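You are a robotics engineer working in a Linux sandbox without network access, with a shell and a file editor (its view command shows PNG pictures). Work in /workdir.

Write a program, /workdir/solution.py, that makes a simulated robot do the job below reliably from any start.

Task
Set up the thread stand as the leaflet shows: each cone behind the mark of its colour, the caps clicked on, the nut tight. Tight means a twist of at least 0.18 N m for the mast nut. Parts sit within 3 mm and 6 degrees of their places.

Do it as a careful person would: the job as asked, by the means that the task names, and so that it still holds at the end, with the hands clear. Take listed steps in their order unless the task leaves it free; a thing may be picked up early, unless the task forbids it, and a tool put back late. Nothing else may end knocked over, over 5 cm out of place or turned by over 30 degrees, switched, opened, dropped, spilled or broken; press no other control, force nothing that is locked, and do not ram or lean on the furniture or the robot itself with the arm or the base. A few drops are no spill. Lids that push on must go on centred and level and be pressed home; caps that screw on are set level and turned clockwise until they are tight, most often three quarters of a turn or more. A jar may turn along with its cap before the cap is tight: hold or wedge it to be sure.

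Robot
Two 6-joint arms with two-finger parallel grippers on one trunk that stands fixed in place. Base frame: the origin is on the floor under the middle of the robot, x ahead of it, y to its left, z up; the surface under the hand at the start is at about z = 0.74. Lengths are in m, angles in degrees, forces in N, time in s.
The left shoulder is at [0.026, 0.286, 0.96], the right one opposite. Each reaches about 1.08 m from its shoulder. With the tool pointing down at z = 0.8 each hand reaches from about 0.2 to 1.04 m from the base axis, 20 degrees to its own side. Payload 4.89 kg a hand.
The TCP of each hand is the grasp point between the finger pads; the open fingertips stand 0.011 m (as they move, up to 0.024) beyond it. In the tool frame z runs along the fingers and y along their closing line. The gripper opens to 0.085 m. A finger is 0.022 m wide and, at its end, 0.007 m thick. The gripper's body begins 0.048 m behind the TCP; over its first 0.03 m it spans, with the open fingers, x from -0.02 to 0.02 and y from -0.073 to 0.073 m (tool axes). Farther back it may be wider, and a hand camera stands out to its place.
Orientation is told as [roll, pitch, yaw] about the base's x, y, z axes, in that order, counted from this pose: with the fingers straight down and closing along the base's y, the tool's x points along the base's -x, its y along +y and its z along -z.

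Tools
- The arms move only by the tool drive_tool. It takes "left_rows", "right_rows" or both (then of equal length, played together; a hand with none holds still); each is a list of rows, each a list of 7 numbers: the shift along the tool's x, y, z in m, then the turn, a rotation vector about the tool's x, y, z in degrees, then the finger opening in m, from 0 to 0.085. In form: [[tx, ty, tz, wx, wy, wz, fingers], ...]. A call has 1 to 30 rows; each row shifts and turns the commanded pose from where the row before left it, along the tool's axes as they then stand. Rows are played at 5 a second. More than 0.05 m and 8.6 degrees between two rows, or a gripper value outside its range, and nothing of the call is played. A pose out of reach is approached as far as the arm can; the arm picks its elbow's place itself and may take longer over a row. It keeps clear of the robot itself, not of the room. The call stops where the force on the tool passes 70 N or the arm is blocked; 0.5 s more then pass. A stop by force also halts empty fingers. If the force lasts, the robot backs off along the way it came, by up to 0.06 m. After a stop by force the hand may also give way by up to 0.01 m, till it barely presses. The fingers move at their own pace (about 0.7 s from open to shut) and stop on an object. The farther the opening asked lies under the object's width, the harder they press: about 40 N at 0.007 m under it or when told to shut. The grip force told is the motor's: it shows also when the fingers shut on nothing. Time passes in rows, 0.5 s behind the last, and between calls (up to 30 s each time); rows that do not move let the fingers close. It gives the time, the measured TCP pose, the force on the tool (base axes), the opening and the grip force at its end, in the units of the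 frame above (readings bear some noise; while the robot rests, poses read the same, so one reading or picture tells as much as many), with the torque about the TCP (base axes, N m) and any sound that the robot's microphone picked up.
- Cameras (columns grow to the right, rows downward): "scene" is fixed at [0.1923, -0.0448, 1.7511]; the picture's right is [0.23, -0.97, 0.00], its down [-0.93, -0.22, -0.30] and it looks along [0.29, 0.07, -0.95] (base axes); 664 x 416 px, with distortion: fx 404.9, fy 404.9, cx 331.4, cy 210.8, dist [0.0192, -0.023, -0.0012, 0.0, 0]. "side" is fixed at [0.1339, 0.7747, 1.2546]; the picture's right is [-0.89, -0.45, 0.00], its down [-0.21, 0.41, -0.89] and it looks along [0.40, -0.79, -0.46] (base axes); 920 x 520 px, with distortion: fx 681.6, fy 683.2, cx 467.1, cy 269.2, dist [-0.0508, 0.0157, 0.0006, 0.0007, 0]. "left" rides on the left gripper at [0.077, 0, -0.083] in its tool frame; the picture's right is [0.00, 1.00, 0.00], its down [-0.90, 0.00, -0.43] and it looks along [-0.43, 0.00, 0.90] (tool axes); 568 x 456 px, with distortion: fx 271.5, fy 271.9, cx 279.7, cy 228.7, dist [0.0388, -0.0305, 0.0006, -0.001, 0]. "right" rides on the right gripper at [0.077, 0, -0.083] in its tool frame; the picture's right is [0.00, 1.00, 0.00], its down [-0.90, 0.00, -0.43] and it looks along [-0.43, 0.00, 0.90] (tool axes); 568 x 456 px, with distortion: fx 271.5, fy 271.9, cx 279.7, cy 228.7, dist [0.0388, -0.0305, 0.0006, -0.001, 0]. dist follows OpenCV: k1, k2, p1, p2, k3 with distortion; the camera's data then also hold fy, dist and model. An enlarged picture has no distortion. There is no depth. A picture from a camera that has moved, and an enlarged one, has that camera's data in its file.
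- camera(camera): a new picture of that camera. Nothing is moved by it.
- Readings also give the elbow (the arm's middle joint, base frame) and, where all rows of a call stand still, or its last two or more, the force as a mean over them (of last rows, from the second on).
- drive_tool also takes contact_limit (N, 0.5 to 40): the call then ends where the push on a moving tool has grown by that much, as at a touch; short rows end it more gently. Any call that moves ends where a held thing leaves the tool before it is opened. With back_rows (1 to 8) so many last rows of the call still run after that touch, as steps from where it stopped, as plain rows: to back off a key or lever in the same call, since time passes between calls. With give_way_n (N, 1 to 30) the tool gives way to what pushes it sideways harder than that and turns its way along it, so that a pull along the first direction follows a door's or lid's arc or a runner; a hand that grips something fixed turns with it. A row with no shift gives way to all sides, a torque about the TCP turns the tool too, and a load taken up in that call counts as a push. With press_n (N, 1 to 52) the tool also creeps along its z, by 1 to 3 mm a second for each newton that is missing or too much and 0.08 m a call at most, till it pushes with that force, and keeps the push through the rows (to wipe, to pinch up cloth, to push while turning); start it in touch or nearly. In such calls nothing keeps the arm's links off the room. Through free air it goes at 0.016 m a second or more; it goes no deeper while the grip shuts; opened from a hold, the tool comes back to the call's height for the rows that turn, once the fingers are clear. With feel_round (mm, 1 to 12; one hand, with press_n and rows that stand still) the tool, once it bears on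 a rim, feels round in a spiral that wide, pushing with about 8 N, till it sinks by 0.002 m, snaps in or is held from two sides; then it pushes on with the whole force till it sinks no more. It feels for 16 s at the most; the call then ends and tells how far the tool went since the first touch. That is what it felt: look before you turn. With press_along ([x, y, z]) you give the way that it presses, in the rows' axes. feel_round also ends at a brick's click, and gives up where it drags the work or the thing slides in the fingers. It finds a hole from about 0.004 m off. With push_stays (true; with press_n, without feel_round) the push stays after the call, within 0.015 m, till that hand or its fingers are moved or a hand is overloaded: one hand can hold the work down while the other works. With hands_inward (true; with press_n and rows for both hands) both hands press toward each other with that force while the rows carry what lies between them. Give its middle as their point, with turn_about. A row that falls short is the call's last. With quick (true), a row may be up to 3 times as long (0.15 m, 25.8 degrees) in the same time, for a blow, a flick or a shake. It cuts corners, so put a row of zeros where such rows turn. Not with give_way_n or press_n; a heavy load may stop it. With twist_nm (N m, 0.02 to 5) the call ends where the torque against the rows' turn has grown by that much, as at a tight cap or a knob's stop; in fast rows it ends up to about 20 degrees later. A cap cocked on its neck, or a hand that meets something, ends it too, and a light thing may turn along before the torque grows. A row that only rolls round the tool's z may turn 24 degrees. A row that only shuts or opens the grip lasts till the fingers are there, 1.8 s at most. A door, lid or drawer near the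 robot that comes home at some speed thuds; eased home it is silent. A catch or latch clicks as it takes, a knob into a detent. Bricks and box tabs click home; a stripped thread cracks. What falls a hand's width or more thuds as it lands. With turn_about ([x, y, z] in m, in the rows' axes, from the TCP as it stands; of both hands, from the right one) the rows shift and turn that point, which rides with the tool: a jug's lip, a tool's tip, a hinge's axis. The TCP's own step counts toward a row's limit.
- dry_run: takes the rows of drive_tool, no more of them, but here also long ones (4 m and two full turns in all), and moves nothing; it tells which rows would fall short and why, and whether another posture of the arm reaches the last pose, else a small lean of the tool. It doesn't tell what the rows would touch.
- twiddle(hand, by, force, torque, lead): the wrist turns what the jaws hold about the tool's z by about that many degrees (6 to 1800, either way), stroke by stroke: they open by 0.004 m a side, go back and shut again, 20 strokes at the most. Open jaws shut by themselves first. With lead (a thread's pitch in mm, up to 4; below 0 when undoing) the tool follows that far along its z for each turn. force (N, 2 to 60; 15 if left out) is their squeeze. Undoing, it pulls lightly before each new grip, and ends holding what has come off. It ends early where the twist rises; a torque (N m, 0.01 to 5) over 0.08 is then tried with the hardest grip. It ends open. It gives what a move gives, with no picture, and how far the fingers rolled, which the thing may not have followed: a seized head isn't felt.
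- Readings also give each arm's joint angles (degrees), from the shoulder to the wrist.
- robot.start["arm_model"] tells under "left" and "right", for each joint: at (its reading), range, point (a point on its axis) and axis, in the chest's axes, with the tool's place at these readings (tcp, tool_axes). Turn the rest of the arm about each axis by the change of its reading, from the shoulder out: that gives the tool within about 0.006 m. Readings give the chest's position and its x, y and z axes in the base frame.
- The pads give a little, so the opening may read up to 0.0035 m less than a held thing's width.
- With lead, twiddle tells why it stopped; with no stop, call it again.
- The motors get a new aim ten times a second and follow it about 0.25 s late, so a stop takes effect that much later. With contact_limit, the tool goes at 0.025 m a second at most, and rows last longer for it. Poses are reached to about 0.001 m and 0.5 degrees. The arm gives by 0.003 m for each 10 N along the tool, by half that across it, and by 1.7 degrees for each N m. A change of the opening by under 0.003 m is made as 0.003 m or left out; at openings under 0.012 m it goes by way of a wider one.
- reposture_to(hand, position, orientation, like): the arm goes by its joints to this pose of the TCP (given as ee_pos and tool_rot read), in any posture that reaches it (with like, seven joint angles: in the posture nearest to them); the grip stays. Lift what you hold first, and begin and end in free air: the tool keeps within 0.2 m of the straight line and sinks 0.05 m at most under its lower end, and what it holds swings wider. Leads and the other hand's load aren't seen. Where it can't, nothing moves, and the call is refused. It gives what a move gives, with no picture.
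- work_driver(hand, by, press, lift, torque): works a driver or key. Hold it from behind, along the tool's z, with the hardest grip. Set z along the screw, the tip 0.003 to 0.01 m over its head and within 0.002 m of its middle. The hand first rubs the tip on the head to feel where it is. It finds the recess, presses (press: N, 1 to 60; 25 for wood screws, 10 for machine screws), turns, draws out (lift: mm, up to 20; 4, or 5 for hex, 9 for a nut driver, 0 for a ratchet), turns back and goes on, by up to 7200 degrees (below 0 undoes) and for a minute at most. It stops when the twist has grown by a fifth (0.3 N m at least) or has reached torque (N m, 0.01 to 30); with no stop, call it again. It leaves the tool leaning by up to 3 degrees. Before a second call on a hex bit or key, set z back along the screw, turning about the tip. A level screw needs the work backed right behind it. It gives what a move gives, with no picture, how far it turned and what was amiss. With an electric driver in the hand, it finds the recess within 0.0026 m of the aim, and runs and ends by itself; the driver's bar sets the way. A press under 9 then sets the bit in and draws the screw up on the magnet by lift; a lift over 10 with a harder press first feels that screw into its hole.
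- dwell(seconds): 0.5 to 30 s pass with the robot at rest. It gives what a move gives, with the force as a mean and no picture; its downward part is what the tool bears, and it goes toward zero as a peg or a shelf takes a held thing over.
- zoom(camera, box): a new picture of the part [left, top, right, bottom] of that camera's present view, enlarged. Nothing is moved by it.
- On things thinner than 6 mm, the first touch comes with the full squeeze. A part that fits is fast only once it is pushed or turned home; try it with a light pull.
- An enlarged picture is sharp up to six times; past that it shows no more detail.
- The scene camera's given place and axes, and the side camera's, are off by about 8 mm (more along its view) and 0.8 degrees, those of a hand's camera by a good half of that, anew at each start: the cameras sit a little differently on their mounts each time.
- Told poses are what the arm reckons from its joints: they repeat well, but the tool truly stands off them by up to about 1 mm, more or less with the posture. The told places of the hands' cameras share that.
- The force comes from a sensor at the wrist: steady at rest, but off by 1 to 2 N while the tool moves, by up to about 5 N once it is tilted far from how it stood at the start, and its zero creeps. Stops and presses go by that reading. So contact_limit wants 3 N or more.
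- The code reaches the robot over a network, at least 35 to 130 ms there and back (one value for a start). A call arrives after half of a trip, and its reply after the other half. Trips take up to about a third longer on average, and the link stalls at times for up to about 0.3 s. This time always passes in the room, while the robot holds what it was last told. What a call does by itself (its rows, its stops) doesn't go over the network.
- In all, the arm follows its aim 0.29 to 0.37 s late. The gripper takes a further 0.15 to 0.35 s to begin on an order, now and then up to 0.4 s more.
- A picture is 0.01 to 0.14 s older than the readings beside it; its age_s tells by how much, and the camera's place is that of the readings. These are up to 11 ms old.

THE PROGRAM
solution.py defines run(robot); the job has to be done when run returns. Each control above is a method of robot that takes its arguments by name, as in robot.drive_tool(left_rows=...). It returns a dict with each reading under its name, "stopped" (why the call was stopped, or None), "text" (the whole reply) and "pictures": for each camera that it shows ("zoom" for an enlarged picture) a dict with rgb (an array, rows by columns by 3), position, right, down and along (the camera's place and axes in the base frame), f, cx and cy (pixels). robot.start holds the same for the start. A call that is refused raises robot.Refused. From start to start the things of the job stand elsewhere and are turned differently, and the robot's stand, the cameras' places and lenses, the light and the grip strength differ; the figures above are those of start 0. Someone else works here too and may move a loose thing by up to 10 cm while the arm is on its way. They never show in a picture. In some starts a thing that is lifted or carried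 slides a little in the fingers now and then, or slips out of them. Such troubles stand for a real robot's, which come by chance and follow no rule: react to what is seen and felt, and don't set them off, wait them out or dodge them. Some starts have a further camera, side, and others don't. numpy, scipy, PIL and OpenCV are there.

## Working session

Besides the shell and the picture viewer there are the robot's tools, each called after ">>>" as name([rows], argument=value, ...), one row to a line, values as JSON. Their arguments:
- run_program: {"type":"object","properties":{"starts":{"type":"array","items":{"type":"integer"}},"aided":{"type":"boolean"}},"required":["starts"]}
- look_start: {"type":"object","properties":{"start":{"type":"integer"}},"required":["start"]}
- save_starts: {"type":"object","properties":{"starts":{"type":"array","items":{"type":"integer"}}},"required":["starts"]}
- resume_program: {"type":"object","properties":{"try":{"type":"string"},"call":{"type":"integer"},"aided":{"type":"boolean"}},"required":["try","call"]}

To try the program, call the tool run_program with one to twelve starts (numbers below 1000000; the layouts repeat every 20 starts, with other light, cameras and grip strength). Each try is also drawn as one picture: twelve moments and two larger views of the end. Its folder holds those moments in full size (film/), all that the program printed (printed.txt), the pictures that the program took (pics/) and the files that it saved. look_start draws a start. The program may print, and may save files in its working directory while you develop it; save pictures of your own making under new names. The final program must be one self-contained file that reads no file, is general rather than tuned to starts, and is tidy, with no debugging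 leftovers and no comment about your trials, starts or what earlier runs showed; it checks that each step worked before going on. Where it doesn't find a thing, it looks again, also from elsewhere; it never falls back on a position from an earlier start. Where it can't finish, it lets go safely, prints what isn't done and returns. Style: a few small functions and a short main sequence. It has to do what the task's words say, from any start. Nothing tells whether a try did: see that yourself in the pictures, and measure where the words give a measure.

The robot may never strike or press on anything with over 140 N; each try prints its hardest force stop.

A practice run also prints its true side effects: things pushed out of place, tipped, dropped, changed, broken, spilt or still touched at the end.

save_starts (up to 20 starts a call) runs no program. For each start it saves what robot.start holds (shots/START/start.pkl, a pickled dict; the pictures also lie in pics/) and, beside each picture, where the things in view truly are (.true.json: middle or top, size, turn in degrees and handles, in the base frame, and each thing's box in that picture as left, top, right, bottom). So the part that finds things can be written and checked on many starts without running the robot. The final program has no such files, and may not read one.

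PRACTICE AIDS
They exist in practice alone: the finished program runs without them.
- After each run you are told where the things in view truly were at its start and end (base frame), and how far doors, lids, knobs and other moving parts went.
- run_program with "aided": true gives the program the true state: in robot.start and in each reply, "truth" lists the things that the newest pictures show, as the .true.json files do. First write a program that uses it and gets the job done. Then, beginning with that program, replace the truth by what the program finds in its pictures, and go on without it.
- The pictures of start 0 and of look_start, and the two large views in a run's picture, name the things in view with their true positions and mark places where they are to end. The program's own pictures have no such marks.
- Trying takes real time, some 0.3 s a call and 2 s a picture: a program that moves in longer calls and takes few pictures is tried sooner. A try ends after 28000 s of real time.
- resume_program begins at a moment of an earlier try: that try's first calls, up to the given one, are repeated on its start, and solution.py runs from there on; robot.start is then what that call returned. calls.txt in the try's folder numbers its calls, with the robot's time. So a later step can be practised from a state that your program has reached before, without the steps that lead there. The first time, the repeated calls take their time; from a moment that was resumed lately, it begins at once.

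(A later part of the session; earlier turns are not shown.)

```bash
cd /workdir; wc -l dev/*.py; cat dev/f_job.py
```

```text
   179 dev/a_geom.py
    91 dev/b_parts.py
   420 dev/c_vision.py
   162 dev/d_arm.py
    31 dev/e1.py
    26 dev/e10.py
    34 dev/e2.py
    20 dev/e3.py
    15 dev/e4.py
    42 dev/e5.py
    23 dev/e6.py
    24 dev/e7.py
    13 dev/e8.py
    21 dev/e9.py
   221 dev/e_bench.py
   559 dev/f_job.py
    46 dev/lib0.py
    27 dev/off.py
    13 dev/off2.py
    43 dev/v0.py
   132 dev/z_debug.py
  2142 total


# ---------------------------------------------------------------- taking parts up and putting them down

Grip = namedtuple("Grip", "yaw lean opening near tool room cost")
MARGIN, TIGHT = 6 * MM, 280
LEANS, LEAN_RANGE = (0, 20, -20, 55, -40), (-42, 57)


class Hemmed(Setback):
    """A neighbour stands in the hand's way."""

    def __init__(self, neighbour):
        super().__init__(f"a {neighbour.kind.name} is in the way")
        self.neighbour = neighbour


def hang(kind):
    """How far the underside of a part that is held the usual way lies below the TCP."""
    return kind.tips * MM + fingertip(kind.width * MM)


def upright(pose):
    return tilt(pose) < 8


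def endwise(held):
    """Whether the jaws hold the part by its two ends."""
    return abs(held[1, 2]) > 0.7


def upright_lean(held):
    """The hand's lean at which the held part is upright."""
    return 180 if endwise(held) else np.degrees(np.arctan2(held[0, 2], -held[2, 2]))


def awkward(kind, held):
    """Whether a part that is held so needs a new grip before it can be fitted."""
    return abs(upright_lean(held)) > 15 or held[2, 3] < hang(kind) - 6 * MM


def standable(held):
    """Whether the wrist can turn the held part upright, or near enough for it to settle."""
    return LEAN_RANGE[0] - 22 < upright_lean(held) < LEAN_RANGE[1] + 22


def resting_lean(kind, held):
    """The hand's lean at which the held part would rest on the table: upright if it may be, else on its side."""
    if standable(held):
        return upright_lean(held)
    leans = [0] if endwise(held) else wrap(upright_lean(held) + np.array([-1, 1]) * kind.lying)
    return min(leans, key=lambda lean: abs(lean - np.mean(LEAN_RANGE)))


def grip_yaws(kind, pose, liked=0):
    """The hand's yaws at which the jaws close squarely on the part."""
    if kind.period:
        yaws = heading(pose, int(abs(pose[2, 1]) < 0.7)) + np.array([-90, 90])
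    elif 8 < tilt(pose) < 172:
        yaws = heading(pose, 2) + np.arange(0, 360, 90 if kind in (HOLDER, CAP) else 180)
    else:
        yaws = liked + np.arange(0, 360, 15)
    return [yaw for yaw in wrap(yaws) if abs(yaw) < MOST_YAW]


def tool_on(kind, pose, yaw, lean):
    """The tool's pose that grips the part, with the fingertips clear of the table and of the part's own flange."""
    tip = fingertip(kind.width * MM)
    pad, floor = (kind.tips + 5, pose[2, 3] + kind.tips * MM) if upright(pose) else (kind.waist, lowest(kind, pose) + 2 * MM)
    spot = middle(kind) if endwise(inv(tool_pose(UP, yaw)) @ pose) else UP * pad * MM
    tool = tool_pose(carry(pose, spot), yaw, lean) @ frame([4 * MM * np.sign(lean), 0, 5 * MM - tip])
    return raised(tool, max(floor - carry(tool, [[-0.011, 0, tip], [0.011, 0, tip]])[:, 2].min(), 0))


def drawn_back(kind, pose, tool):
    """The tool drawn back along the fingers until the part lies in full view before them."""
    return tool @ frame(UP * (carry(inv(tool) @ pose, corners(kind.solids))[:, 2].min() - 0.04))


def grip_options(arm, bench, kind, pose):
    """Each grip on the part, with the room that it takes and a cost for the further grips that it would need."""
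    for yaw, lean in itertools.product(grip_yaws(kind, pose, yaw_of(arm.pose)), LEANS[:3] if upright(pose) else LEANS):
        tool = tool_on(kind, pose, yaw, lean)
        held, near = inv(tool) @ pose, drawn_back(kind, pose, tool)
        width = kind.width * MM if upright(pose) else np.ptp(carry(held, corners(kind.solids))[:, 1])
        opening, rest = round(width + 2 * MARGIN, 3), resting_lean(kind, held)
        passes = int(awkward(kind, held)) + int(not standable(held))
        tries = sum(apart(tool, other) < 0.015 and np.linalg.norm(turn_of(inv(other) @ tool)) < 25 for other in bench.grips)
        cost = 130 * passes + 250 * tries + 3 * abs(rest - np.clip(rest, *LEAN_RANGE)) + 0.3 * abs(lean) + 0.1 * abs(yaw)
        room = np.vstack([arm.bulk(tool, opening), arm.bulk(near, opening), carry(tool, gripper_skin(kind.width * MM))])
        if arm.overreach(tool)[0] < 0.03:
            yield Grip(yaw, lean, opening, near, tool, room, cost)


def choose_grip(arm, bench, part, kind, pose):
    """The grip within reach that has the most room and needs the fewest further grips."""
    grips = list(grip_options(arm, bench, kind, pose))
    crowding = bench.crowding([grip.room for grip in grips], part) if grips else []
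    for crowd, grip in sorted(zip(crowding, grips), key=lambda option: option[0] + option[1].cost):
        if arm.reaches(*route(arm, bench, grip.near), grip.tool):
            if crowd > TIGHT:
                blame_neighbour(bench, part, grip, crowd)
            if crowd < 3 * TIGHT:
                return grip
    raise Setback(f"the {arm.name} hand can't get at the {kind.name}")


def blame_neighbour(bench, part, grip, crowd):
    """Raises Hemmed if there is a loose part that takes much of the grip's room."""
    movable = [other for other in bench.loose if other is not part and other.kind not in (RACK, BAR)]
    gains = [crowd - bench.crowding([grip.room], part, other)[0] for other in movable]
    if max(gains, default=0) > TIGHT / 2:
        raise Hemmed(movable[np.argmax(gains)])


def route(arm, bench, goal):
    """The way up over everything, across before the leaflet with the fingers down, and down to the goal."""
    plumb = [tool_pose(pose[:3, 3], yaw_of(pose)) for pose in (arm.pose, goal)]
    height = max(bench.top() + 0.02 + max(map(arm.hang, (arm.pose, *plumb, goal))), 0.93)
    start, *across, end = (raised(pose, max(height - pose[2, 3], 0)) for pose in (arm.pose, *plumb, goal))
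    fronts = [shifted(pose, -bench.leaflet[:3, 0] * max(carry(inv(bench.leaflet), pose[:3, 3])[0], 0)) for pose in across]
    return [*map(arm.pulled_in, (start, *(fronts if apart(start, end) > 0.08 else []), end)), goal]


def travel(arm, bench, goal):
    arm.move(*route(arm, bench, arm.pulled_in(goal)))


def candidates(bench, kind):
    return [part for part in bench.loose if part.kind is kind or part.kind is RACK and kind in (FOOT, ROD)]


def stances(bench, view, part):
    """How a part may stand or lie, given the find: the mast's parts stand in the rack."""
    if part.kind is RACK:
        return [part.pose @ frame([side * RACK_HOLE * MM, 0, RACK_FLOOR * MM]) for side in (-1, 1)]
    strays = [pose for likely in bench.strays(view) for _, pose in likely] if part.kind is bench.stray else []
    return [part.pose] + [pose for pose in strays if apart(hub(part.kind, pose), centre(part)) < 0.025]


def measure(arm, bench, part, kind, guesses, doubt):
    """The poses that the part may have by an enlarged picture, the likeliest first."""
    view = arm.zoom(np.vstack([carry(pose, corners(kind.solids)) for pose in guesses]))
    others, lean = ([(RACK.solids, part.pose)], 0.3) if part.kind is RACK else ([], 0.1)

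    def fitted(pose):
        if upright(pose):
            return fit(view, kind, pose, (doubt, doubt, 0.7, lean, lean, doubt if kind.period else 0.01), others)
        for slack in (doubt, 1.5):
            pose, share = fit(view, kind, pose, (slack, slack, 1, slack / 2, slack / 2, slack), pivot=frame(hub(kind, pose)[:3, 3]))
        return pose, share - 0.03

    finds = distinct([fitted(pose)[::-1] for pose in guesses], 5)
    if finds[0][0] < 0.5:
        bench.forget(part)
        raise Setback(f"no {kind.name} where it seemed to be")
    return [pose for share, pose in finds if share > finds[0][0] - 0.2]


def centred(kind, held):
    """A part's pose in the tool frame once the jaws have centred it and lined it up with them."""
    if endwise(held):
        return frame(hub(kind, held)[:3, 3] * (1, 0, 1), (-90 * np.sign(held[1, 2]), 0, 0)) @ frame(-middle(kind))
    spin = 90 if kind.period and abs(held[1, 0]) > 0.7 else 0
    return frame(held[:3, 3] * (1, 0, 1), (0, -upright_lean(held), 0)) @ DOWN @ frame(turn=UP * spin)


def inspect(arm, bench, known, kind):
    """Looks down on the part and gives it as it is now, with its likely poses."""
    arm.opening, bench.stray = WIDE_OPEN, bench.stray if upright(known.pose) else kind
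    travel(arm, bench, tool_pose([*centre(known)[:2, 3], max(0.93, bench.top() + 0.05)], min(grip_yaws(kind, known.pose), key=abs)))
    view = arm.look()
    bench.observe(view)
    seen = [other for other in bench.loose if other.kind is known.kind and apart(centre(other), centre(known)) < 0.05]
    if not seen:
        raise Setback(f"the {kind.name} has been moved")
    part = max(seen, key=lambda other: other.score - other.doubt - 5 * apart(centre(other), centre(known)))
    poses = measure(arm, bench, part, kind, stances(bench, view, part), 5)
    return part if part.kind is RACK else bench.pin_down(part._replace(pose=poses[0]), part, known), poses


def topple(arm, bench, part):
    """Tips a flat part over that stands on its edge, toward the side with more room."""
    body = carry(part.pose, skin(part.kind.solids))
    tool = tool_pose([*centre(part)[:2, 3], body[:, 2].max() + fingertip(0) - 0.007], wrap(heading(part.pose, 2) + 90, 180))
    ways = [side * unit(part.pose[:3, 2] * (1, 1, 0)) for side in (-1, 1)]
    rooms = [np.vstack([arm.bulk(shifted(tool, -0.025 * way), 0), body + 0.02 * way]) for way in ways]
    way, arm.opening = ways[np.argmin(bench.crowding(rooms, part))], 0
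    travel(arm, bench, shifted(tool, 0.03 * UP - 0.025 * way))
    if not arm.lower(0.03, 5):
        arm.feel_to(shifted(tool, 0.006 * way), 8)
    raise Setback(f"the {part.kind.name} stood on its edge")


def approach(arm, bench, part, kind, poses):
    """Brings the open fingers before the part; gives the grip and the part's pose as seen from there."""
    for _ in range(3):
        if not kind.lying and 60 < tilt(poses[0]) < 120:
            topple(arm, bench, bench.pin_down(part._replace(pose=poses[0]), part))
        grip = choose_grip(arm, bench, part, kind, poses[0])
        arm.opening = grip.opening
        arm.move(*route(arm, bench, grip.near))
        planned, poses = poses[0], measure(arm, bench, part, kind, poses, 2)
        if planned[:3, 2] @ poses[0][:3, 2] > 0.9:
            return grip, poses[0]
    raise Setback(f"it is not clear how the {kind.name} lies")


def pick(arm, bench, part, kind):
    """Looks at the part from above, then from near, and grips it."""
    part, poses = inspect(arm, bench, part, kind)
    grip, pose = approach(arm, bench, part, kind, poses)
    tool = tool_on(kind, pose, grip.yaw + min(wrap(np.array(grip_yaws(kind, pose, grip.yaw)) - grip.yaw, 180), key=abs), grip.lean)
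    bench.grips.append(tool)
    arm.move(drawn_back(kind, pose, tool) @ frame(UP * 0.01))
    if arm.feel_to(tool, 5):
        raise Setback(f"the fingers met something on the way to the {kind.name}")
    arm.fingers((kind.width - kind.squeeze) * MM)
    if not (kind.width - min(kind.squeeze - 1.5, 9)) * MM < arm.gap < grip.opening - 1.5 * MARGIN:
        arm.fingers(grip.opening)
        raise Setback(f"the fingers missed the {kind.name}")
    if part.kind is not RACK:
        bench.forget(part)
    arm.kind, arm.held = kind, centred(kind, inv(arm.pose) @ pose)


def sight_held(arm):
    """Measures how the part sits in the fingers; it may have slid."""
    kind, guess = arm.kind, arm.pose @ arm.held
    view = arm.zoom(carry(guess, np.clip(corners(kind.solids), -0.065, (0.065, 0.065, 1))))
    squash = np.diag([1, (arm.gap / MM + 0.5) / CUSHION.width if kind is CUSHION else 1, 1, 1])
    pads, best = arm.pose @ frame(UP * (fingertip(arm.gap) - 8 * MM)), 0
    for spread in ((0.5, 0.3, 0.6, 0.3, 0.6, 0.3), (2, 0.3, 3, 0.5, 4, 0.3), (4, 0.5, 6, 1, 10, 0.3)):
        pose, share = fit(view, kind, guess @ squash, spread, pivot=pads)
        if share > best + 0.08:
            arm.held, best = inv(arm.pose) @ pose @ inv(squash), share


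def let_go(arm, bench):
    width, arm.kind, arm.held = max(arm.kind.width * MM, arm.gap), None, None
    arm.fingers(width + 2 * MARGIN)
    arm.rise(max(bench.top(), arm.pose[2, 3] - 0.01) + 0.06)


def landing(arm, place, yaw):
    """The tool's pose that stands the held part on the place, or lays it there if the wrist can't turn it upright."""
    tool = tool_pose(place, yaw, np.clip(resting_lean(arm.kind, arm.held), *LEAN_RANGE))
    part, tips = tool @ arm.held, carry(tool, [[x, 0, fingertip(arm.gap)] for x in (-0.011, 0.011)])
    return shifted(tool, place - [*hub(arm.kind, part)[:2, 3], min(lowest(arm.kind, part), *tips[:, 2])])


def put_down(arm, bench, users):
    """Sets the held part down on a free place that the arms `users` reach."""
    options = list(itertools.product(bench.free_places(users), (-105, -90, -75, 75, 90, 105)))
    tools = [landing(arm, *option) for option in options]
    costs = bench.crowding([np.vstack([arm.bulk(tool, WIDE_OPEN), carry(tool @ arm.held, skin(arm.kind.solids))]) for tool in tools])
    strain = np.array([max(arm.overreach(raised(tool, rise))[0] for rise in (0, 0.2)) for tool in tools])
    for i in np.argsort(costs + 2 * np.arange(len(costs)) + 10000 * np.maximum(strain + 0.06, 0)):
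        if arm.reaches(*route(arm, bench, raised(tools[i], 0.05)), tools[i]):
            break
    else:
        raise Setback(f"there is no place for the {arm.kind.name}")
    arm.rise(arm.pose[2, 3] + 0.03)
    arm.move(*route(arm, bench, raised(tools[i], 0.05)))
    sight_held(arm)
    tool = landing(arm, *options[i])
    arm.move(raised(tool, 0.025))
    arm.feel_to(raised(tool, -0.007), 4)
    if arm.pose[2, 3] > tool[2, 3] + 0.006:
        bench.places = bench.places[np.linalg.norm(bench.places - options[i][0], axis=1) > 0.05]
        raise Setback(f"something lies under the {arm.kind.name}")
    bench.loose.append(Part(arm.kind, settled(arm.kind, arm.pose @ arm.held, bench.table), 1, 1))
    let_go(arm, bench)


def settled(kind, pose, floor):
    """How a part comes to rest that is let go on the table."""
    return frame([*pose[:2, 3], floor], UP * heading(pose)) if tilt(pose) < 30 else stood(kind, pose, floor)


# ---------------------------------------------------------------- fitting parts

# seat: the part's place in the stand's frame; mate: what it goes onto or into; entry: how far above the seat the two
# first meet.
Step = namedtuple("Step", "number kind seat mate entry")
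NUT_LEAD, NUT_TWIST, STROKE_YAW, MAST_PLAY = 1 * MM, 0.25, 112, 9


def steps(colours):
    """The leaflet's steps in their order."""
    layers = [([CUSHION] * 4, 14), ([HOLDER] * 4, 23), ([CONES[colour] for colour in colours], 23), ([CAP] * 4, 109)]
    on_pins = [(kind, x, z, PIN_END, PIN_TOP) for kinds, z in layers for kind, x in zip(kinds, PIN_X)]
    mast = [(FOOT, 0, 14, SOCKET, SOCKET_TOP), (ROD, 0, 94, FOOT_HEAD, 116), (BAR, 0, 188, SPIGOT, 197), (NUT, 0, 199, STUD, 210)]
    return [Step(number, kind, frame(MM * np.array([x, PIN_Y, z])), mate, (mate_top - z) * MM)
            for number, (kind, x, z, mate, mate_top) in enumerate(on_pins + mast)]


def tool_for(arm, seat, yaw):
    """The tool's pose that puts the held part upright on the seat."""
    spin = heading(seat) + 180 * round(wrap(yaw - heading(seat)) / 180) if arm.kind.period else yaw
    return frame(seat[:3, 3], UP * spin) @ inv(arm.held)


def free_way(arm, step):
    """How far down its mate the part can be led before the pin would reach the palm."""
    return min(step.entry, arm.held[2, 3] + PALM - 0.004)


def fitting_yaw(arm, bench, step):
    """The hand's yaw with the most room on the stand, with the camera outward if it may be."""
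    end = raised(bench.stand @ step.seat, step.entry - free_way(arm, step))
    inward = wrap(heading(bench.stand) + (180 if step.seat[0, 3] > 0 else 0))
    yaws = np.array(grip_yaws(arm.kind, end, inward))
    hand = gripper_skin(arm.kind.width * MM + 2 * MARGIN)
    costs = bench.crowding([carry(tool_for(arm, end, yaw), hand[np.hypot(*hand[:, :2].T) > 0.014]) for yaw in yaws])
    return yaws[np.argmin(costs + 0.1 * np.abs(yaws - inward))]


def look_beside(arm, bench, step, yaw):
    """Brings the held part beside its mate, clear of the camera's sight, and gives a wide picture from there."""
    seat = bench.stand @ step.seat
    beside = raised(tool_for(arm, seat, yaw), bench.top() + 0.015 - seat[2, 3]) @ frame([-0.035, 0, 0])
    travel(arm, bench, shifted(beside, -0.075 * bench.stand[:3, 1] * (arm.kind is BAR)))
    return arm.look()


def sight_mate(arm, bench, step, yaw):
    """Measures the stand, the held part and its mate's top."""
    view = look_beside(arm, bench, step, yaw)
    if stand_gone(view, bench.stand):
        find_stand(arm, bench)
        view = look_beside(arm, bench, step, yaw)
    bench.sight_stand(view)
    sight_held(arm)
    if awkward(arm.kind, arm.held):
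        raise Setback(f"the {arm.kind.name} has turned in the fingers")
    top = raised(bench.stand @ step.seat, step.entry)
    view = arm.zoom(carry(top, corners([Box(30, 30, -25, 15)])))
    fixed = step.mate in (PIN_END, SOCKET)
    spread = (0.7, 0.7, 0.4, 0.05, 0.05, 0.05) if fixed else (1.5, 1.5, 0.7, 0.7, 0.7, 2)
    measured, share = fit(view, step.mate, top, spread, (bench.on_stand() if fixed else []) + arm.load())
    return measured if share > 0.5 else top


def enter(arm, bench, step):
    """Leads the held part onto its mate, and gives the tool's height at which it is home."""
    yaw = fitting_yaw(arm, bench, step)
    top = sight_mate(arm, bench, step, yaw)
    over, way = tool_for(arm, top, yaw), free_way(arm, step)
    arm.move(raised(over, arm.pose[2, 3] - over[2, 3]), raised(over, 0.016))
    arm.move(shifted(arm.pose, top[:3, 3] + UP * 0.004 - carry(arm.pose, arm.held[:3, 3])))
    touch, least = (4, 0.0025) if arm.kind is NUT else (12, min(0.4 * step.entry, 0.01))
    missed_before, bench.fitter = bench.fitter, arm
    met = arm.lower(arm.pose[2, 3] - over[2, 3] + way, touch)
    if missed_before and over[2, 3] - arm.pose[2, 3] < least:
        arm.press(9, feel_round=4)
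        met = arm.lower(arm.pose[2, 3] - over[2, 3] + way, touch)
    if over[2, 3] - arm.pose[2, 3] < least or arm.kind is NUT and not met:
        raise Setback(f"the {arm.kind.name} missed the {step.mate.name}")
    return over[2, 3] - step.entry


def click_on(arm):
    """Presses the cap until it is heard to snap on, and tells whether it did."""
    for rows in (6, 15, 30):
        if not arm.clicked:
            arm.press(52, rows)
    return arm.clicked


def push_home(arm, home):
    for force in (15, 30, 50):
        arm.press(force)
        if arm.pose[2, 3] < home + 0.001:
            return
    raise Setback(f"the {arm.kind.name} does not go home")


def steady_bar(helper, bar):
    """Straddles one end of the guide bar, leaning outward, so that it stays parallel to the base."""
    yaw = min(grip_yaws(BAR, bar), key=lambda yaw: helper.side * yaw)
    fork = tool_pose(carry(bar, [0, 0, 0.005]), yaw) @ frame([0.12, 0, 0], (0, -50, 0)) @ frame([0, 0, -0.01])
    helper.opening = 0.06
    helper.move(raised(fork @ frame([0, 0, -0.06]), 0.06), fork @ frame([0, 0, -0.04]), fork)
    helper.fingers(BAR.width * MM + 0.002)


def tighten(arm, slack):
    """Turns the gripped nut in small steps and tells whether the twist rose for good; `slack` is the reading without load."""
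    twists = []
    for _ in range(26):
        arm.roll(8)
        twists.append(arm.twist() - slack)
        if twists[-1] > 1.5 * NUT_TWIST or min(twists[-2:]) > NUT_TWIST and len(twists) > 1:
            return True
    return np.median(twists[-6:]) > 0.85 * NUT_TWIST


def run_down(arm, bench, grip):
    """Turns the nut stroke by stroke until it is snug, then tight, and tells whether it got so."""
    snug = False
    for _ in range(24):
        arm.fingers(NUT.width * MM + 1.5 * MARGIN)
        arm.roll(yaw_of(arm.pose) - STROKE_YAW)
        arm.move(tool_pose(grip, STROKE_YAW))
        slack = arm.twist()
        arm.fingers(0)
        if arm.gap < NUT.width * MM - 0.003:
            bench.fitter = None
            raise Setback("the nut is not on the stud")
        if snug and tighten(arm, slack):
            return True
        snug = arm.roll(yaw_of(arm.pose) + STROKE_YAW, NUT_LEAD, twist_nm=0.1)
    return False


def screw_down(arm, helper, bench, step):
    """Screws the nut on while the other hand steadies the bar."""
    grip = carry(bench.stand @ step.seat, UP * hang(NUT))
    arm.move(tool_pose(grip + UP * 0.04, yaw_of(arm.pose)))
    try:
        steady_bar(helper, turned(bench.stand @ bench.fitted[step.number - 1][1], UP * MAST_PLAY / 4))
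        if not run_down(arm, bench, grip):
            bench.doubtful.append("the nut did not get tight")
    finally:
        arm.fingers(NUT.width * MM + 2 * MARGIN)
        helper.fingers(0.06)
        helper.move(helper.pose @ frame([0, 0, -0.05]))
        park(helper)
        arm.rise(grip[2] + 0.05)


def seated(arm, bench, step):
    """Whether the part is seen in its place, from the hand's side or else from another."""
    seat = bench.stand @ step.seat
    for swing in (0, 40, -80):
        if swing:
            arm.move(tool_pose(arm.pose[:3, 3], yaw_of(arm.pose) - swing * np.sign(yaw_of(arm.pose))))
        view = arm.zoom(carry(seat, corners(step.kind.solids)))
        pose, share = fit(view, step.kind, seat, (1.5, 1.5, 2, 1, 1, 1.5 if step.kind.period else 0.01), bench.on_stand())
        if share > 0.5 and np.linalg.norm(pose[:3, 3] - seat[:3, 3]) < 0.0035 and np.linalg.norm(turn_of(inv(seat) @ pose)) < 6:
            return True
    return False


# ---------------------------------------------------------------- the job

def partner(arms, arm):
    return arms[arm is arms[0]]


def over_seat(bench, step):
    return tool_pose(carry(bench.stand @ step.seat, UP * (step.entry + hang(step.kind) + 0.01)))


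def take(arms, bench, step):
    """The arm best placed for it takes up the likeliest part, tumbled ones first, or else what stands in its way."""
    def effort(part, arm):
        to_part, to_seat = (arm.overreach(tool)[0] for tool in (tool_pose(centre(part)[:3, 3] + UP * 0.1), over_seat(bench, step)))
        tries = sum(other is arm and apart(place, centre(part)) < 0.03 for other, place in bench.visits)
        way = 0.02 * (apart(part.pose, bench.stand @ step.seat) - arm.side * part.pose[1, 3])
        return (30 * max(to_part, 0) + 0.5 * (to_seat > 0) + max(to_part, to_seat, -0.1) + way
                + 0.3 * (tries + (part.kind is RACK)) + 0.2 * upright(part.pose) - part.score)

    if not candidates(bench, step.kind):
        raise Setback(f"no {step.kind.name} was found")
    part, arm = min(itertools.product(candidates(bench, step.kind), arms), key=lambda pair: effort(*pair))
    bench.visits.append((arm, centre(part)))
    park(partner(arms, arm))
    try:
        pick(arm, bench, part, step.kind)
    except Hemmed as hemmed:
        pick(arm, bench, hemmed.neighbour, hemmed.neighbour.kind)
    return arm


def fetch(arms, bench, step):
    """The arm that holds the step's part ready; by way of the table it is stood up, or passed to the other hand."""
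    for _ in range(6):
        arm = next((arm for arm in arms if arm.kind), None) or take(arms, bench, step)
        mine, other = (hand.overreach(over_seat(bench, step))[0] for hand in (arm, partner(arms, arm)))
        if arm.kind is not step.kind or mine > max(other, 0):
            put_down(arm, bench, arms)
        elif awkward(arm.kind, arm.held):
            put_down(arm, bench, [arm])
        else:
            return arm
    raise Setback(f"no good grip on the {step.kind.name} was had")


def install(arm, bench, step):
    """Puts the held part on its mate, presses it home where it is a push fit, and lets go."""
    arm.clicked = False
    home = enter(arm, bench, step)
    if step.kind is CAP and not click_on(arm):
        bench.doubtful.append("a cap was not heard to click")
    if step.kind in (FOOT, ROD, BAR):
        push_home(arm, home)
    let_go(arm, bench)


def confirm(arms, bench, step):
    """Counts the step as done, unless its part is not in its place but lies about."""
    in_place = seated(bench.fitter, bench, step)
    bench.fitted[step.number:] = [(step.kind, step.seat)]
    if not in_place:
        search(arms, bench, step.kind)
        needed = sum(later.kind is step.kind for later in steps(bench.colours)[step.number + 1:])
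        if sum(part.kind is step.kind and part.score > 0.65 for part in bench.loose) > needed:
            bench.fitted, bench.fitter = bench.fitted[:-1], None
            raise Setback(f"the {step.kind.name} is not in its place")
        bench.doubtful.append(f"a {step.kind.name} was not seen to sit right")


def assemble(arms, bench, step, attempt):
    """One step of the leaflet, or what is left of it after a setback."""
    holding = any(arm.kind for arm in arms)
    if attempt == 0:
        bench.begin_step()
    elif not holding and not bench.fitter:
        search(arms, bench, step.kind)
    if holding or not bench.fitter:
        install(fetch(arms, bench, step), bench, step)
    if step.kind is NUT:
        screw_down(bench.fitter, partner(arms, bench.fitter), bench, step)
    confirm(arms, bench, step)


def persist(arms, bench, action, *arguments):
    """Repeats the action after setbacks, with the hands drawn up first."""
    for attempt in range(14):
        try:
            for arm in arms if attempt else []:
                arm.rise(bench.top() + 0.025 + arm.hang(arm.pose))
                if attempt % 3 == 0:
                    park(arm)
            return action(arms, bench, *arguments, attempt)
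        except (Setback, arms[0].robot.Refused) as setback:
            print("Setback:", setback)
    raise Setback("too many setbacks")


def withdraw(arms, bench, attempt):
    for arm in arms:
        if arm.kind:
            put_down(arm, bench, [arm])
        park(arm)


def run(robot):
    arms, bench = [Arm(robot, "left", 1), Arm(robot, "right", -1)], Bench()
    with contextlib.suppress(Setback):
        persist(arms, bench, get_bearings)
        for step in steps(bench.colours):
            persist(arms, bench, assemble, step)
    with contextlib.suppress(Setback):
        persist(arms, bench, withdraw)
    undone = [f"{step.kind.name} not fitted" for step in steps(bench.colours or THREAD_COLOURS)[len(bench.fitted):]]
    print("; ".join(undone + bench.doubtful) or "The thread stand is set up.")
```

```bash
cd /workdir; cat dev/e_bench.py
```

```text
# ---------------------------------------------------------------- what is where

Part = namedtuple("Part", "kind pose score doubt")
LOOSE_KINDS = [*CONES.values(), CUSHION, HOLDER, CAP, RACK, BAR, NUT]
RACK_SPACE = [Box(110, 56, 0, 24), Box(86, 22, 0, 120)]
ELBOW_ROOM = 16 * MM
FOOTPRINT = np.vstack([circle(0, 0, radius, 0.005)[:, :3] for radius in np.arange(0.005, 0.06, 0.01)])
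FUNNEL = np.vstack([circle(0, 0, radius, radius / 2 - 0.025, 90)[:, :3] for radius in np.arange(0.06, 0.2, 0.015)])


def centre(part):
    return hub(part.kind, part.pose)


def among(part, parts):
    return any(other is part for other in parts)


def clash(a, b):
    """Whether two finds would take up the same room."""
    return distance(a.kind.solids, a.pose, carry(b.pose, skin(b.kind.solids))).min() < -3.5 * MM


class Bench:
    """All that is known of the table: the stand, the leaflet, the loose parts and those fitted so far."""

    def __init__(self):
        self.table, self.stand, self.leaflet, self.colours = TABLE_GUESS, None, None, None
        self.loose, self.fitted, self.places, self.doubtful = [], [], [], []
        self.surveys = 0
        self.begin_step()

    def begin_step(self):
        """stray: the kind that may have tumbled; fitter: the arm that has led it onto its mate; visits: (arm, place) pairs
        and grips: the tool's poses, of the tries to take it."""
        self.stray, self.fitter, self.visits, self.grips = None, None, [], []

    def on_stand(self):
        return [(kind.solids, self.stand @ seat) for kind, seat in self.fitted]

    def fixtures(self, *stand_solids):
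        return self.on_stand() + [(stand_solids, self.stand), (LEAFLET, self.leaflet @ LEAFLET_LEAN)]

    def spaces(self, parts):
        return [(RACK_SPACE if part.kind is RACK else part.kind.solids, part.pose) for part in parts]

    def top(self):
        """The height that a carried thing has to clear."""
        return max([self.table + PIN_TOP * MM] + [carry(pose, corners(solids))[:, 2].max() for solids, pose in self.on_stand()])

    def crowding(self, clouds, *but):
        """For each cloud of points, how badly it intrudes on the room round other things (square millimetres)."""
        things = self.spaces(part for part in self.loose if not among(part, but)) + self.fixtures(*STAND.solids, SLAB)
        points, owners = np.vstack(clouds), np.repeat(np.arange(len(clouds)), [len(cloud) for cloud in clouds])
        total = np.zeros(len(clouds))
        for solids, pose in things:
            bounds = carry(pose, corners(solids))
            near = np.flatnonzero(points[:, 2] < bounds[:, 2].max() + ELBOW_ROOM)
            for axis in (0, 1):
                near = near[np.abs(points[near, axis] - bounds[:, axis].mean()) < np.ptp(bounds[:, axis]) + ELBOW_ROOM]
            for group in [[solid] for solid in solids] if pose is self.stand else [solids]:
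                worst = np.zeros(len(clouds))
                np.maximum.at(worst, owners[near], ELBOW_ROOM - distance(group, pose, points[near]))
                total += (worst / MM) ** 2
        return total

    def taken(self, view, kind, pose):
        """Whether a find is really a drawing on the leaflet, a piece of the stand or a piece of a cone."""
        cones = [part for part in self.loose if part.kind in CONES.values() and kind not in CONES.values()]
        return any(view.sample(view.silhouette(*cover), pose[:3, 3] + UP * 0.005)[0] for cover in self.spaces(cones) + self.fixtures(SLAB))

    def gone(self, view, part):
        """Whether the view shows that the part's colour has left its place."""
        probes = outline_probes(view, part.kind, part.pose, centre(part)[2, 3])
        if probes is None or not view.inside(view.project(carry(part.pose, corners(part.kind.solids)))).all():
            return False
        spots = carry(part.pose, probes[0][1])
        bare, seen = view.sample(view.colours["table"], spots)
        return seen.mean() > 0.7 and bare.sum() > 0.6 * seen.sum()

    def sight_stand(self, view):
        """Refines the stand's pose by its edges."""
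        stand, share = fit(view, STAND, self.stand, (2, 2, 0.3, 0.02, 0.02, 1), self.on_stand())
        if share > 0.55:
            self.stand = stand

    def follow_stand(self, view):
        """Finds the stand anew if it has left its place, and tells whether the view agrees with its pose."""
        if stand_gone(view, self.stand):
            score, stand = spot_moved_stand(view, self.stand, self.colours)
            if score > 0.45 and not stand_gone(view, stand):
                self.stand = stand
                self.sight_stand(view)
        return not stand_gone(view, self.stand)

    def strays(self, view):
        """For each part of the stray kind in a wide picture, the (score, pose) pairs of how it may stand or lie."""
        if self.stray is None:
            return []
        lookalikes = [SLAB] if self.stray.colour in ("white", "grey") else MARKS
        known = self.spaces(part for part in self.loose if part.kind is not self.stray) + self.fixtures(*STAND.solids, *lookalikes)
        return list(spot_tumbled(view, self.stray, self.table, known))

    def note(self, view, kind, score, pose):
        """Keeps a find, unless the same part has been seen better."""
        part = Part(kind, pose, score, apart(pose, view.pose) + 0.3 * view.eye[2])
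        rivals = [other for other in self.loose if other.kind is kind and (apart(centre(other), centre(part)) < 0.024 or clash(other, part))]
        if all(part.doubt - part.score < other.doubt - other.score for other in rivals):
            self.forget(*rivals)
            self.loose.append(part)

    def observe(self, view):
        """Brings the loose parts and the stand up to date with a wide picture."""
        self.follow_stand(view)
        self.loose = [part._replace(doubt=part.doubt + 0.02) for part in self.loose if not self.gone(view, part)]
        for kind in LOOSE_KINDS:
            for score, pose in spot(view, kind, self.table):
                if not self.taken(view, kind, pose):
                    self.note(view, kind, score, pose)
        for likely in self.strays(view):
            self.note(view, self.stray, *likely[0])

    def forget(self, *parts):
        self.loose = [other for other in self.loose if not among(other, parts)]

    def pin_down(self, part, *earlier):
        """Keeps a part that was measured from near, in place of earlier finds of it and of all that it rules out."""
        self.forget(*earlier, *(other for other in self.loose if other.kind is not RACK and clash(part, other)))
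        self.loose.append(part)
        return part

    def free_places(self, arms):
        """The roomiest places near the hands that lie well within the arms' reach."""
        tools = [tool_pose(place + UP * 0.1) for place in self.places]
        strain = np.array([max(arm.overreach(tool)[0] for arm in arms) for tool in tools])
        way = np.array([min(apart(arm.pose, tool) for arm in arms) for tool in tools])
        near, around = (self.crowding([place + points for place in self.places]) for points in (FOOTPRINT, FUNNEL))
        return self.places[np.argsort(30 * near + around + 20000 * np.maximum(strain + 0.08, 0) + 100 * way)[:8]]


def park(arm):
    aside = tool_pose([0.42, arm.side * 0.48, 1.1])
    if np.abs(arm.pose - aside).max() > 0.02:
        arm.rise(1.05)
        arm.opening = arm.opening if arm.kind else WIDE_OPEN
        arm.move(aside)


def overview(arm, bench):
    """Wide pictures of the arm's side of the table and of its middle, from other places each time."""
    views, shift = [], 0.04 * np.sin(bench.surveys * np.array([2.1, 1.3, 0]))
    for x, y, lean in ((0.42, 0.33, 10), (0.62, 0.32, 0), (0.8, 0.34, 0), (0.62, 0, 0), (0.45, 0, 0)):
        arm.move(tool_pose(shift + (x, arm.side * y, 1.1), 0, lean))
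        views.append(arm.look())
    return views


def calibrate(arm, stand):
    """Looks at the stand from five sides to learn how the camera sits on the hand; gives the stand's pose and the views."""
    views = []
    for yaw, lean in ((0, 0), (-80, 0), (-40, 22), (40, 22), (80, 0)):
        target = carry(stand, [0, 0, SLAB_TOP * MM])
        tool = turned(tool_pose((0, 0, 0), yaw), lean * np.cross(unit((target - arm.shoulder) * (1, 1, 0)), UP))
        sight = carry(tool, [-0.3, 0, 0.95])
        arm.move(arm.pulled_in(shifted(tool, target + sight * 0.29 / sight[2] - carry(tool, arm.mount[:3, 3]))))
        views.append(arm.look())
    arm.mount_error, stand, miss = calibration(views, [spot_stand(view, TABLE_GUESS, stand)[1] for view in views])
    if miss > 0.8:
        raise Setback("the views of the stand disagree")
    return stand, views


def grid_within(points, z):
    """Places that are surely on the table, since things stand on all sides of them."""
    (near, right, _), (far, left, _) = np.min(points, axis=0), np.max(points, axis=0)
    return np.array([(x, y, z) for x in np.linspace(near + 0.06, far - 0.05, 14) for y in np.linspace(right, left, 30)])


def get_bearings(arms, bench, attempt):
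    """Surveys the table with both hands and calibrates their cameras."""
    overviews, close_views, heights, bench.surveys = [], [], [], attempt
    for arm in arms:
        park(arm)
    for arm in arms:
        views = overview(arm, bench)
        score, stand = max((spot_stand(view, TABLE_GUESS) for view in views), key=lambda found: found[0])
        if score < 0.5:
            raise Setback("the stand was not found")
        bench.stand, close = calibrate(arm, stand)
        park(arm)
        for view in views:
            view.pose = view.told @ arm.mount_error
        overviews, close_views, heights = overviews + views, close, heights + [bench.stand[2, 3]]
    bench.table = np.mean(heights)
    bench.colours = mark_colours(close_views, bench.stand)
    bench.leaflet = spot_leaflet(overviews, bench.table)[1]
    for view in overviews:
        bench.observe(view)
    bench.places = grid_within([pose[:3, 3] for pose in (bench.stand, *(part.pose for part in bench.loose))], bench.table)


def search(arms, bench, kind):
    """Looks the table over again with both hands, also for parts of that kind that have tumbled."""
    bench.stray, bench.surveys = kind, bench.surveys + 1
    for arm in arms:
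        park(arm)
    for arm in arms:
        for view in overview(arm, bench):
            bench.observe(view)
        park(arm)


def find_stand(arm, bench):
    """Looks down from several sides for a stand that has been moved."""
    for x, y in ((0.07, 0), (0.07, -0.12), (0.07, 0.12), (-0.03, 0), (0.17, 0)):
        arm.rise(1.1)
        arm.move(arm.pulled_in(tool_pose([bench.stand[0, 3] + x, bench.stand[1, 3] + y, 1.1])))
        if bench.follow_stand(arm.look()):
            return
```

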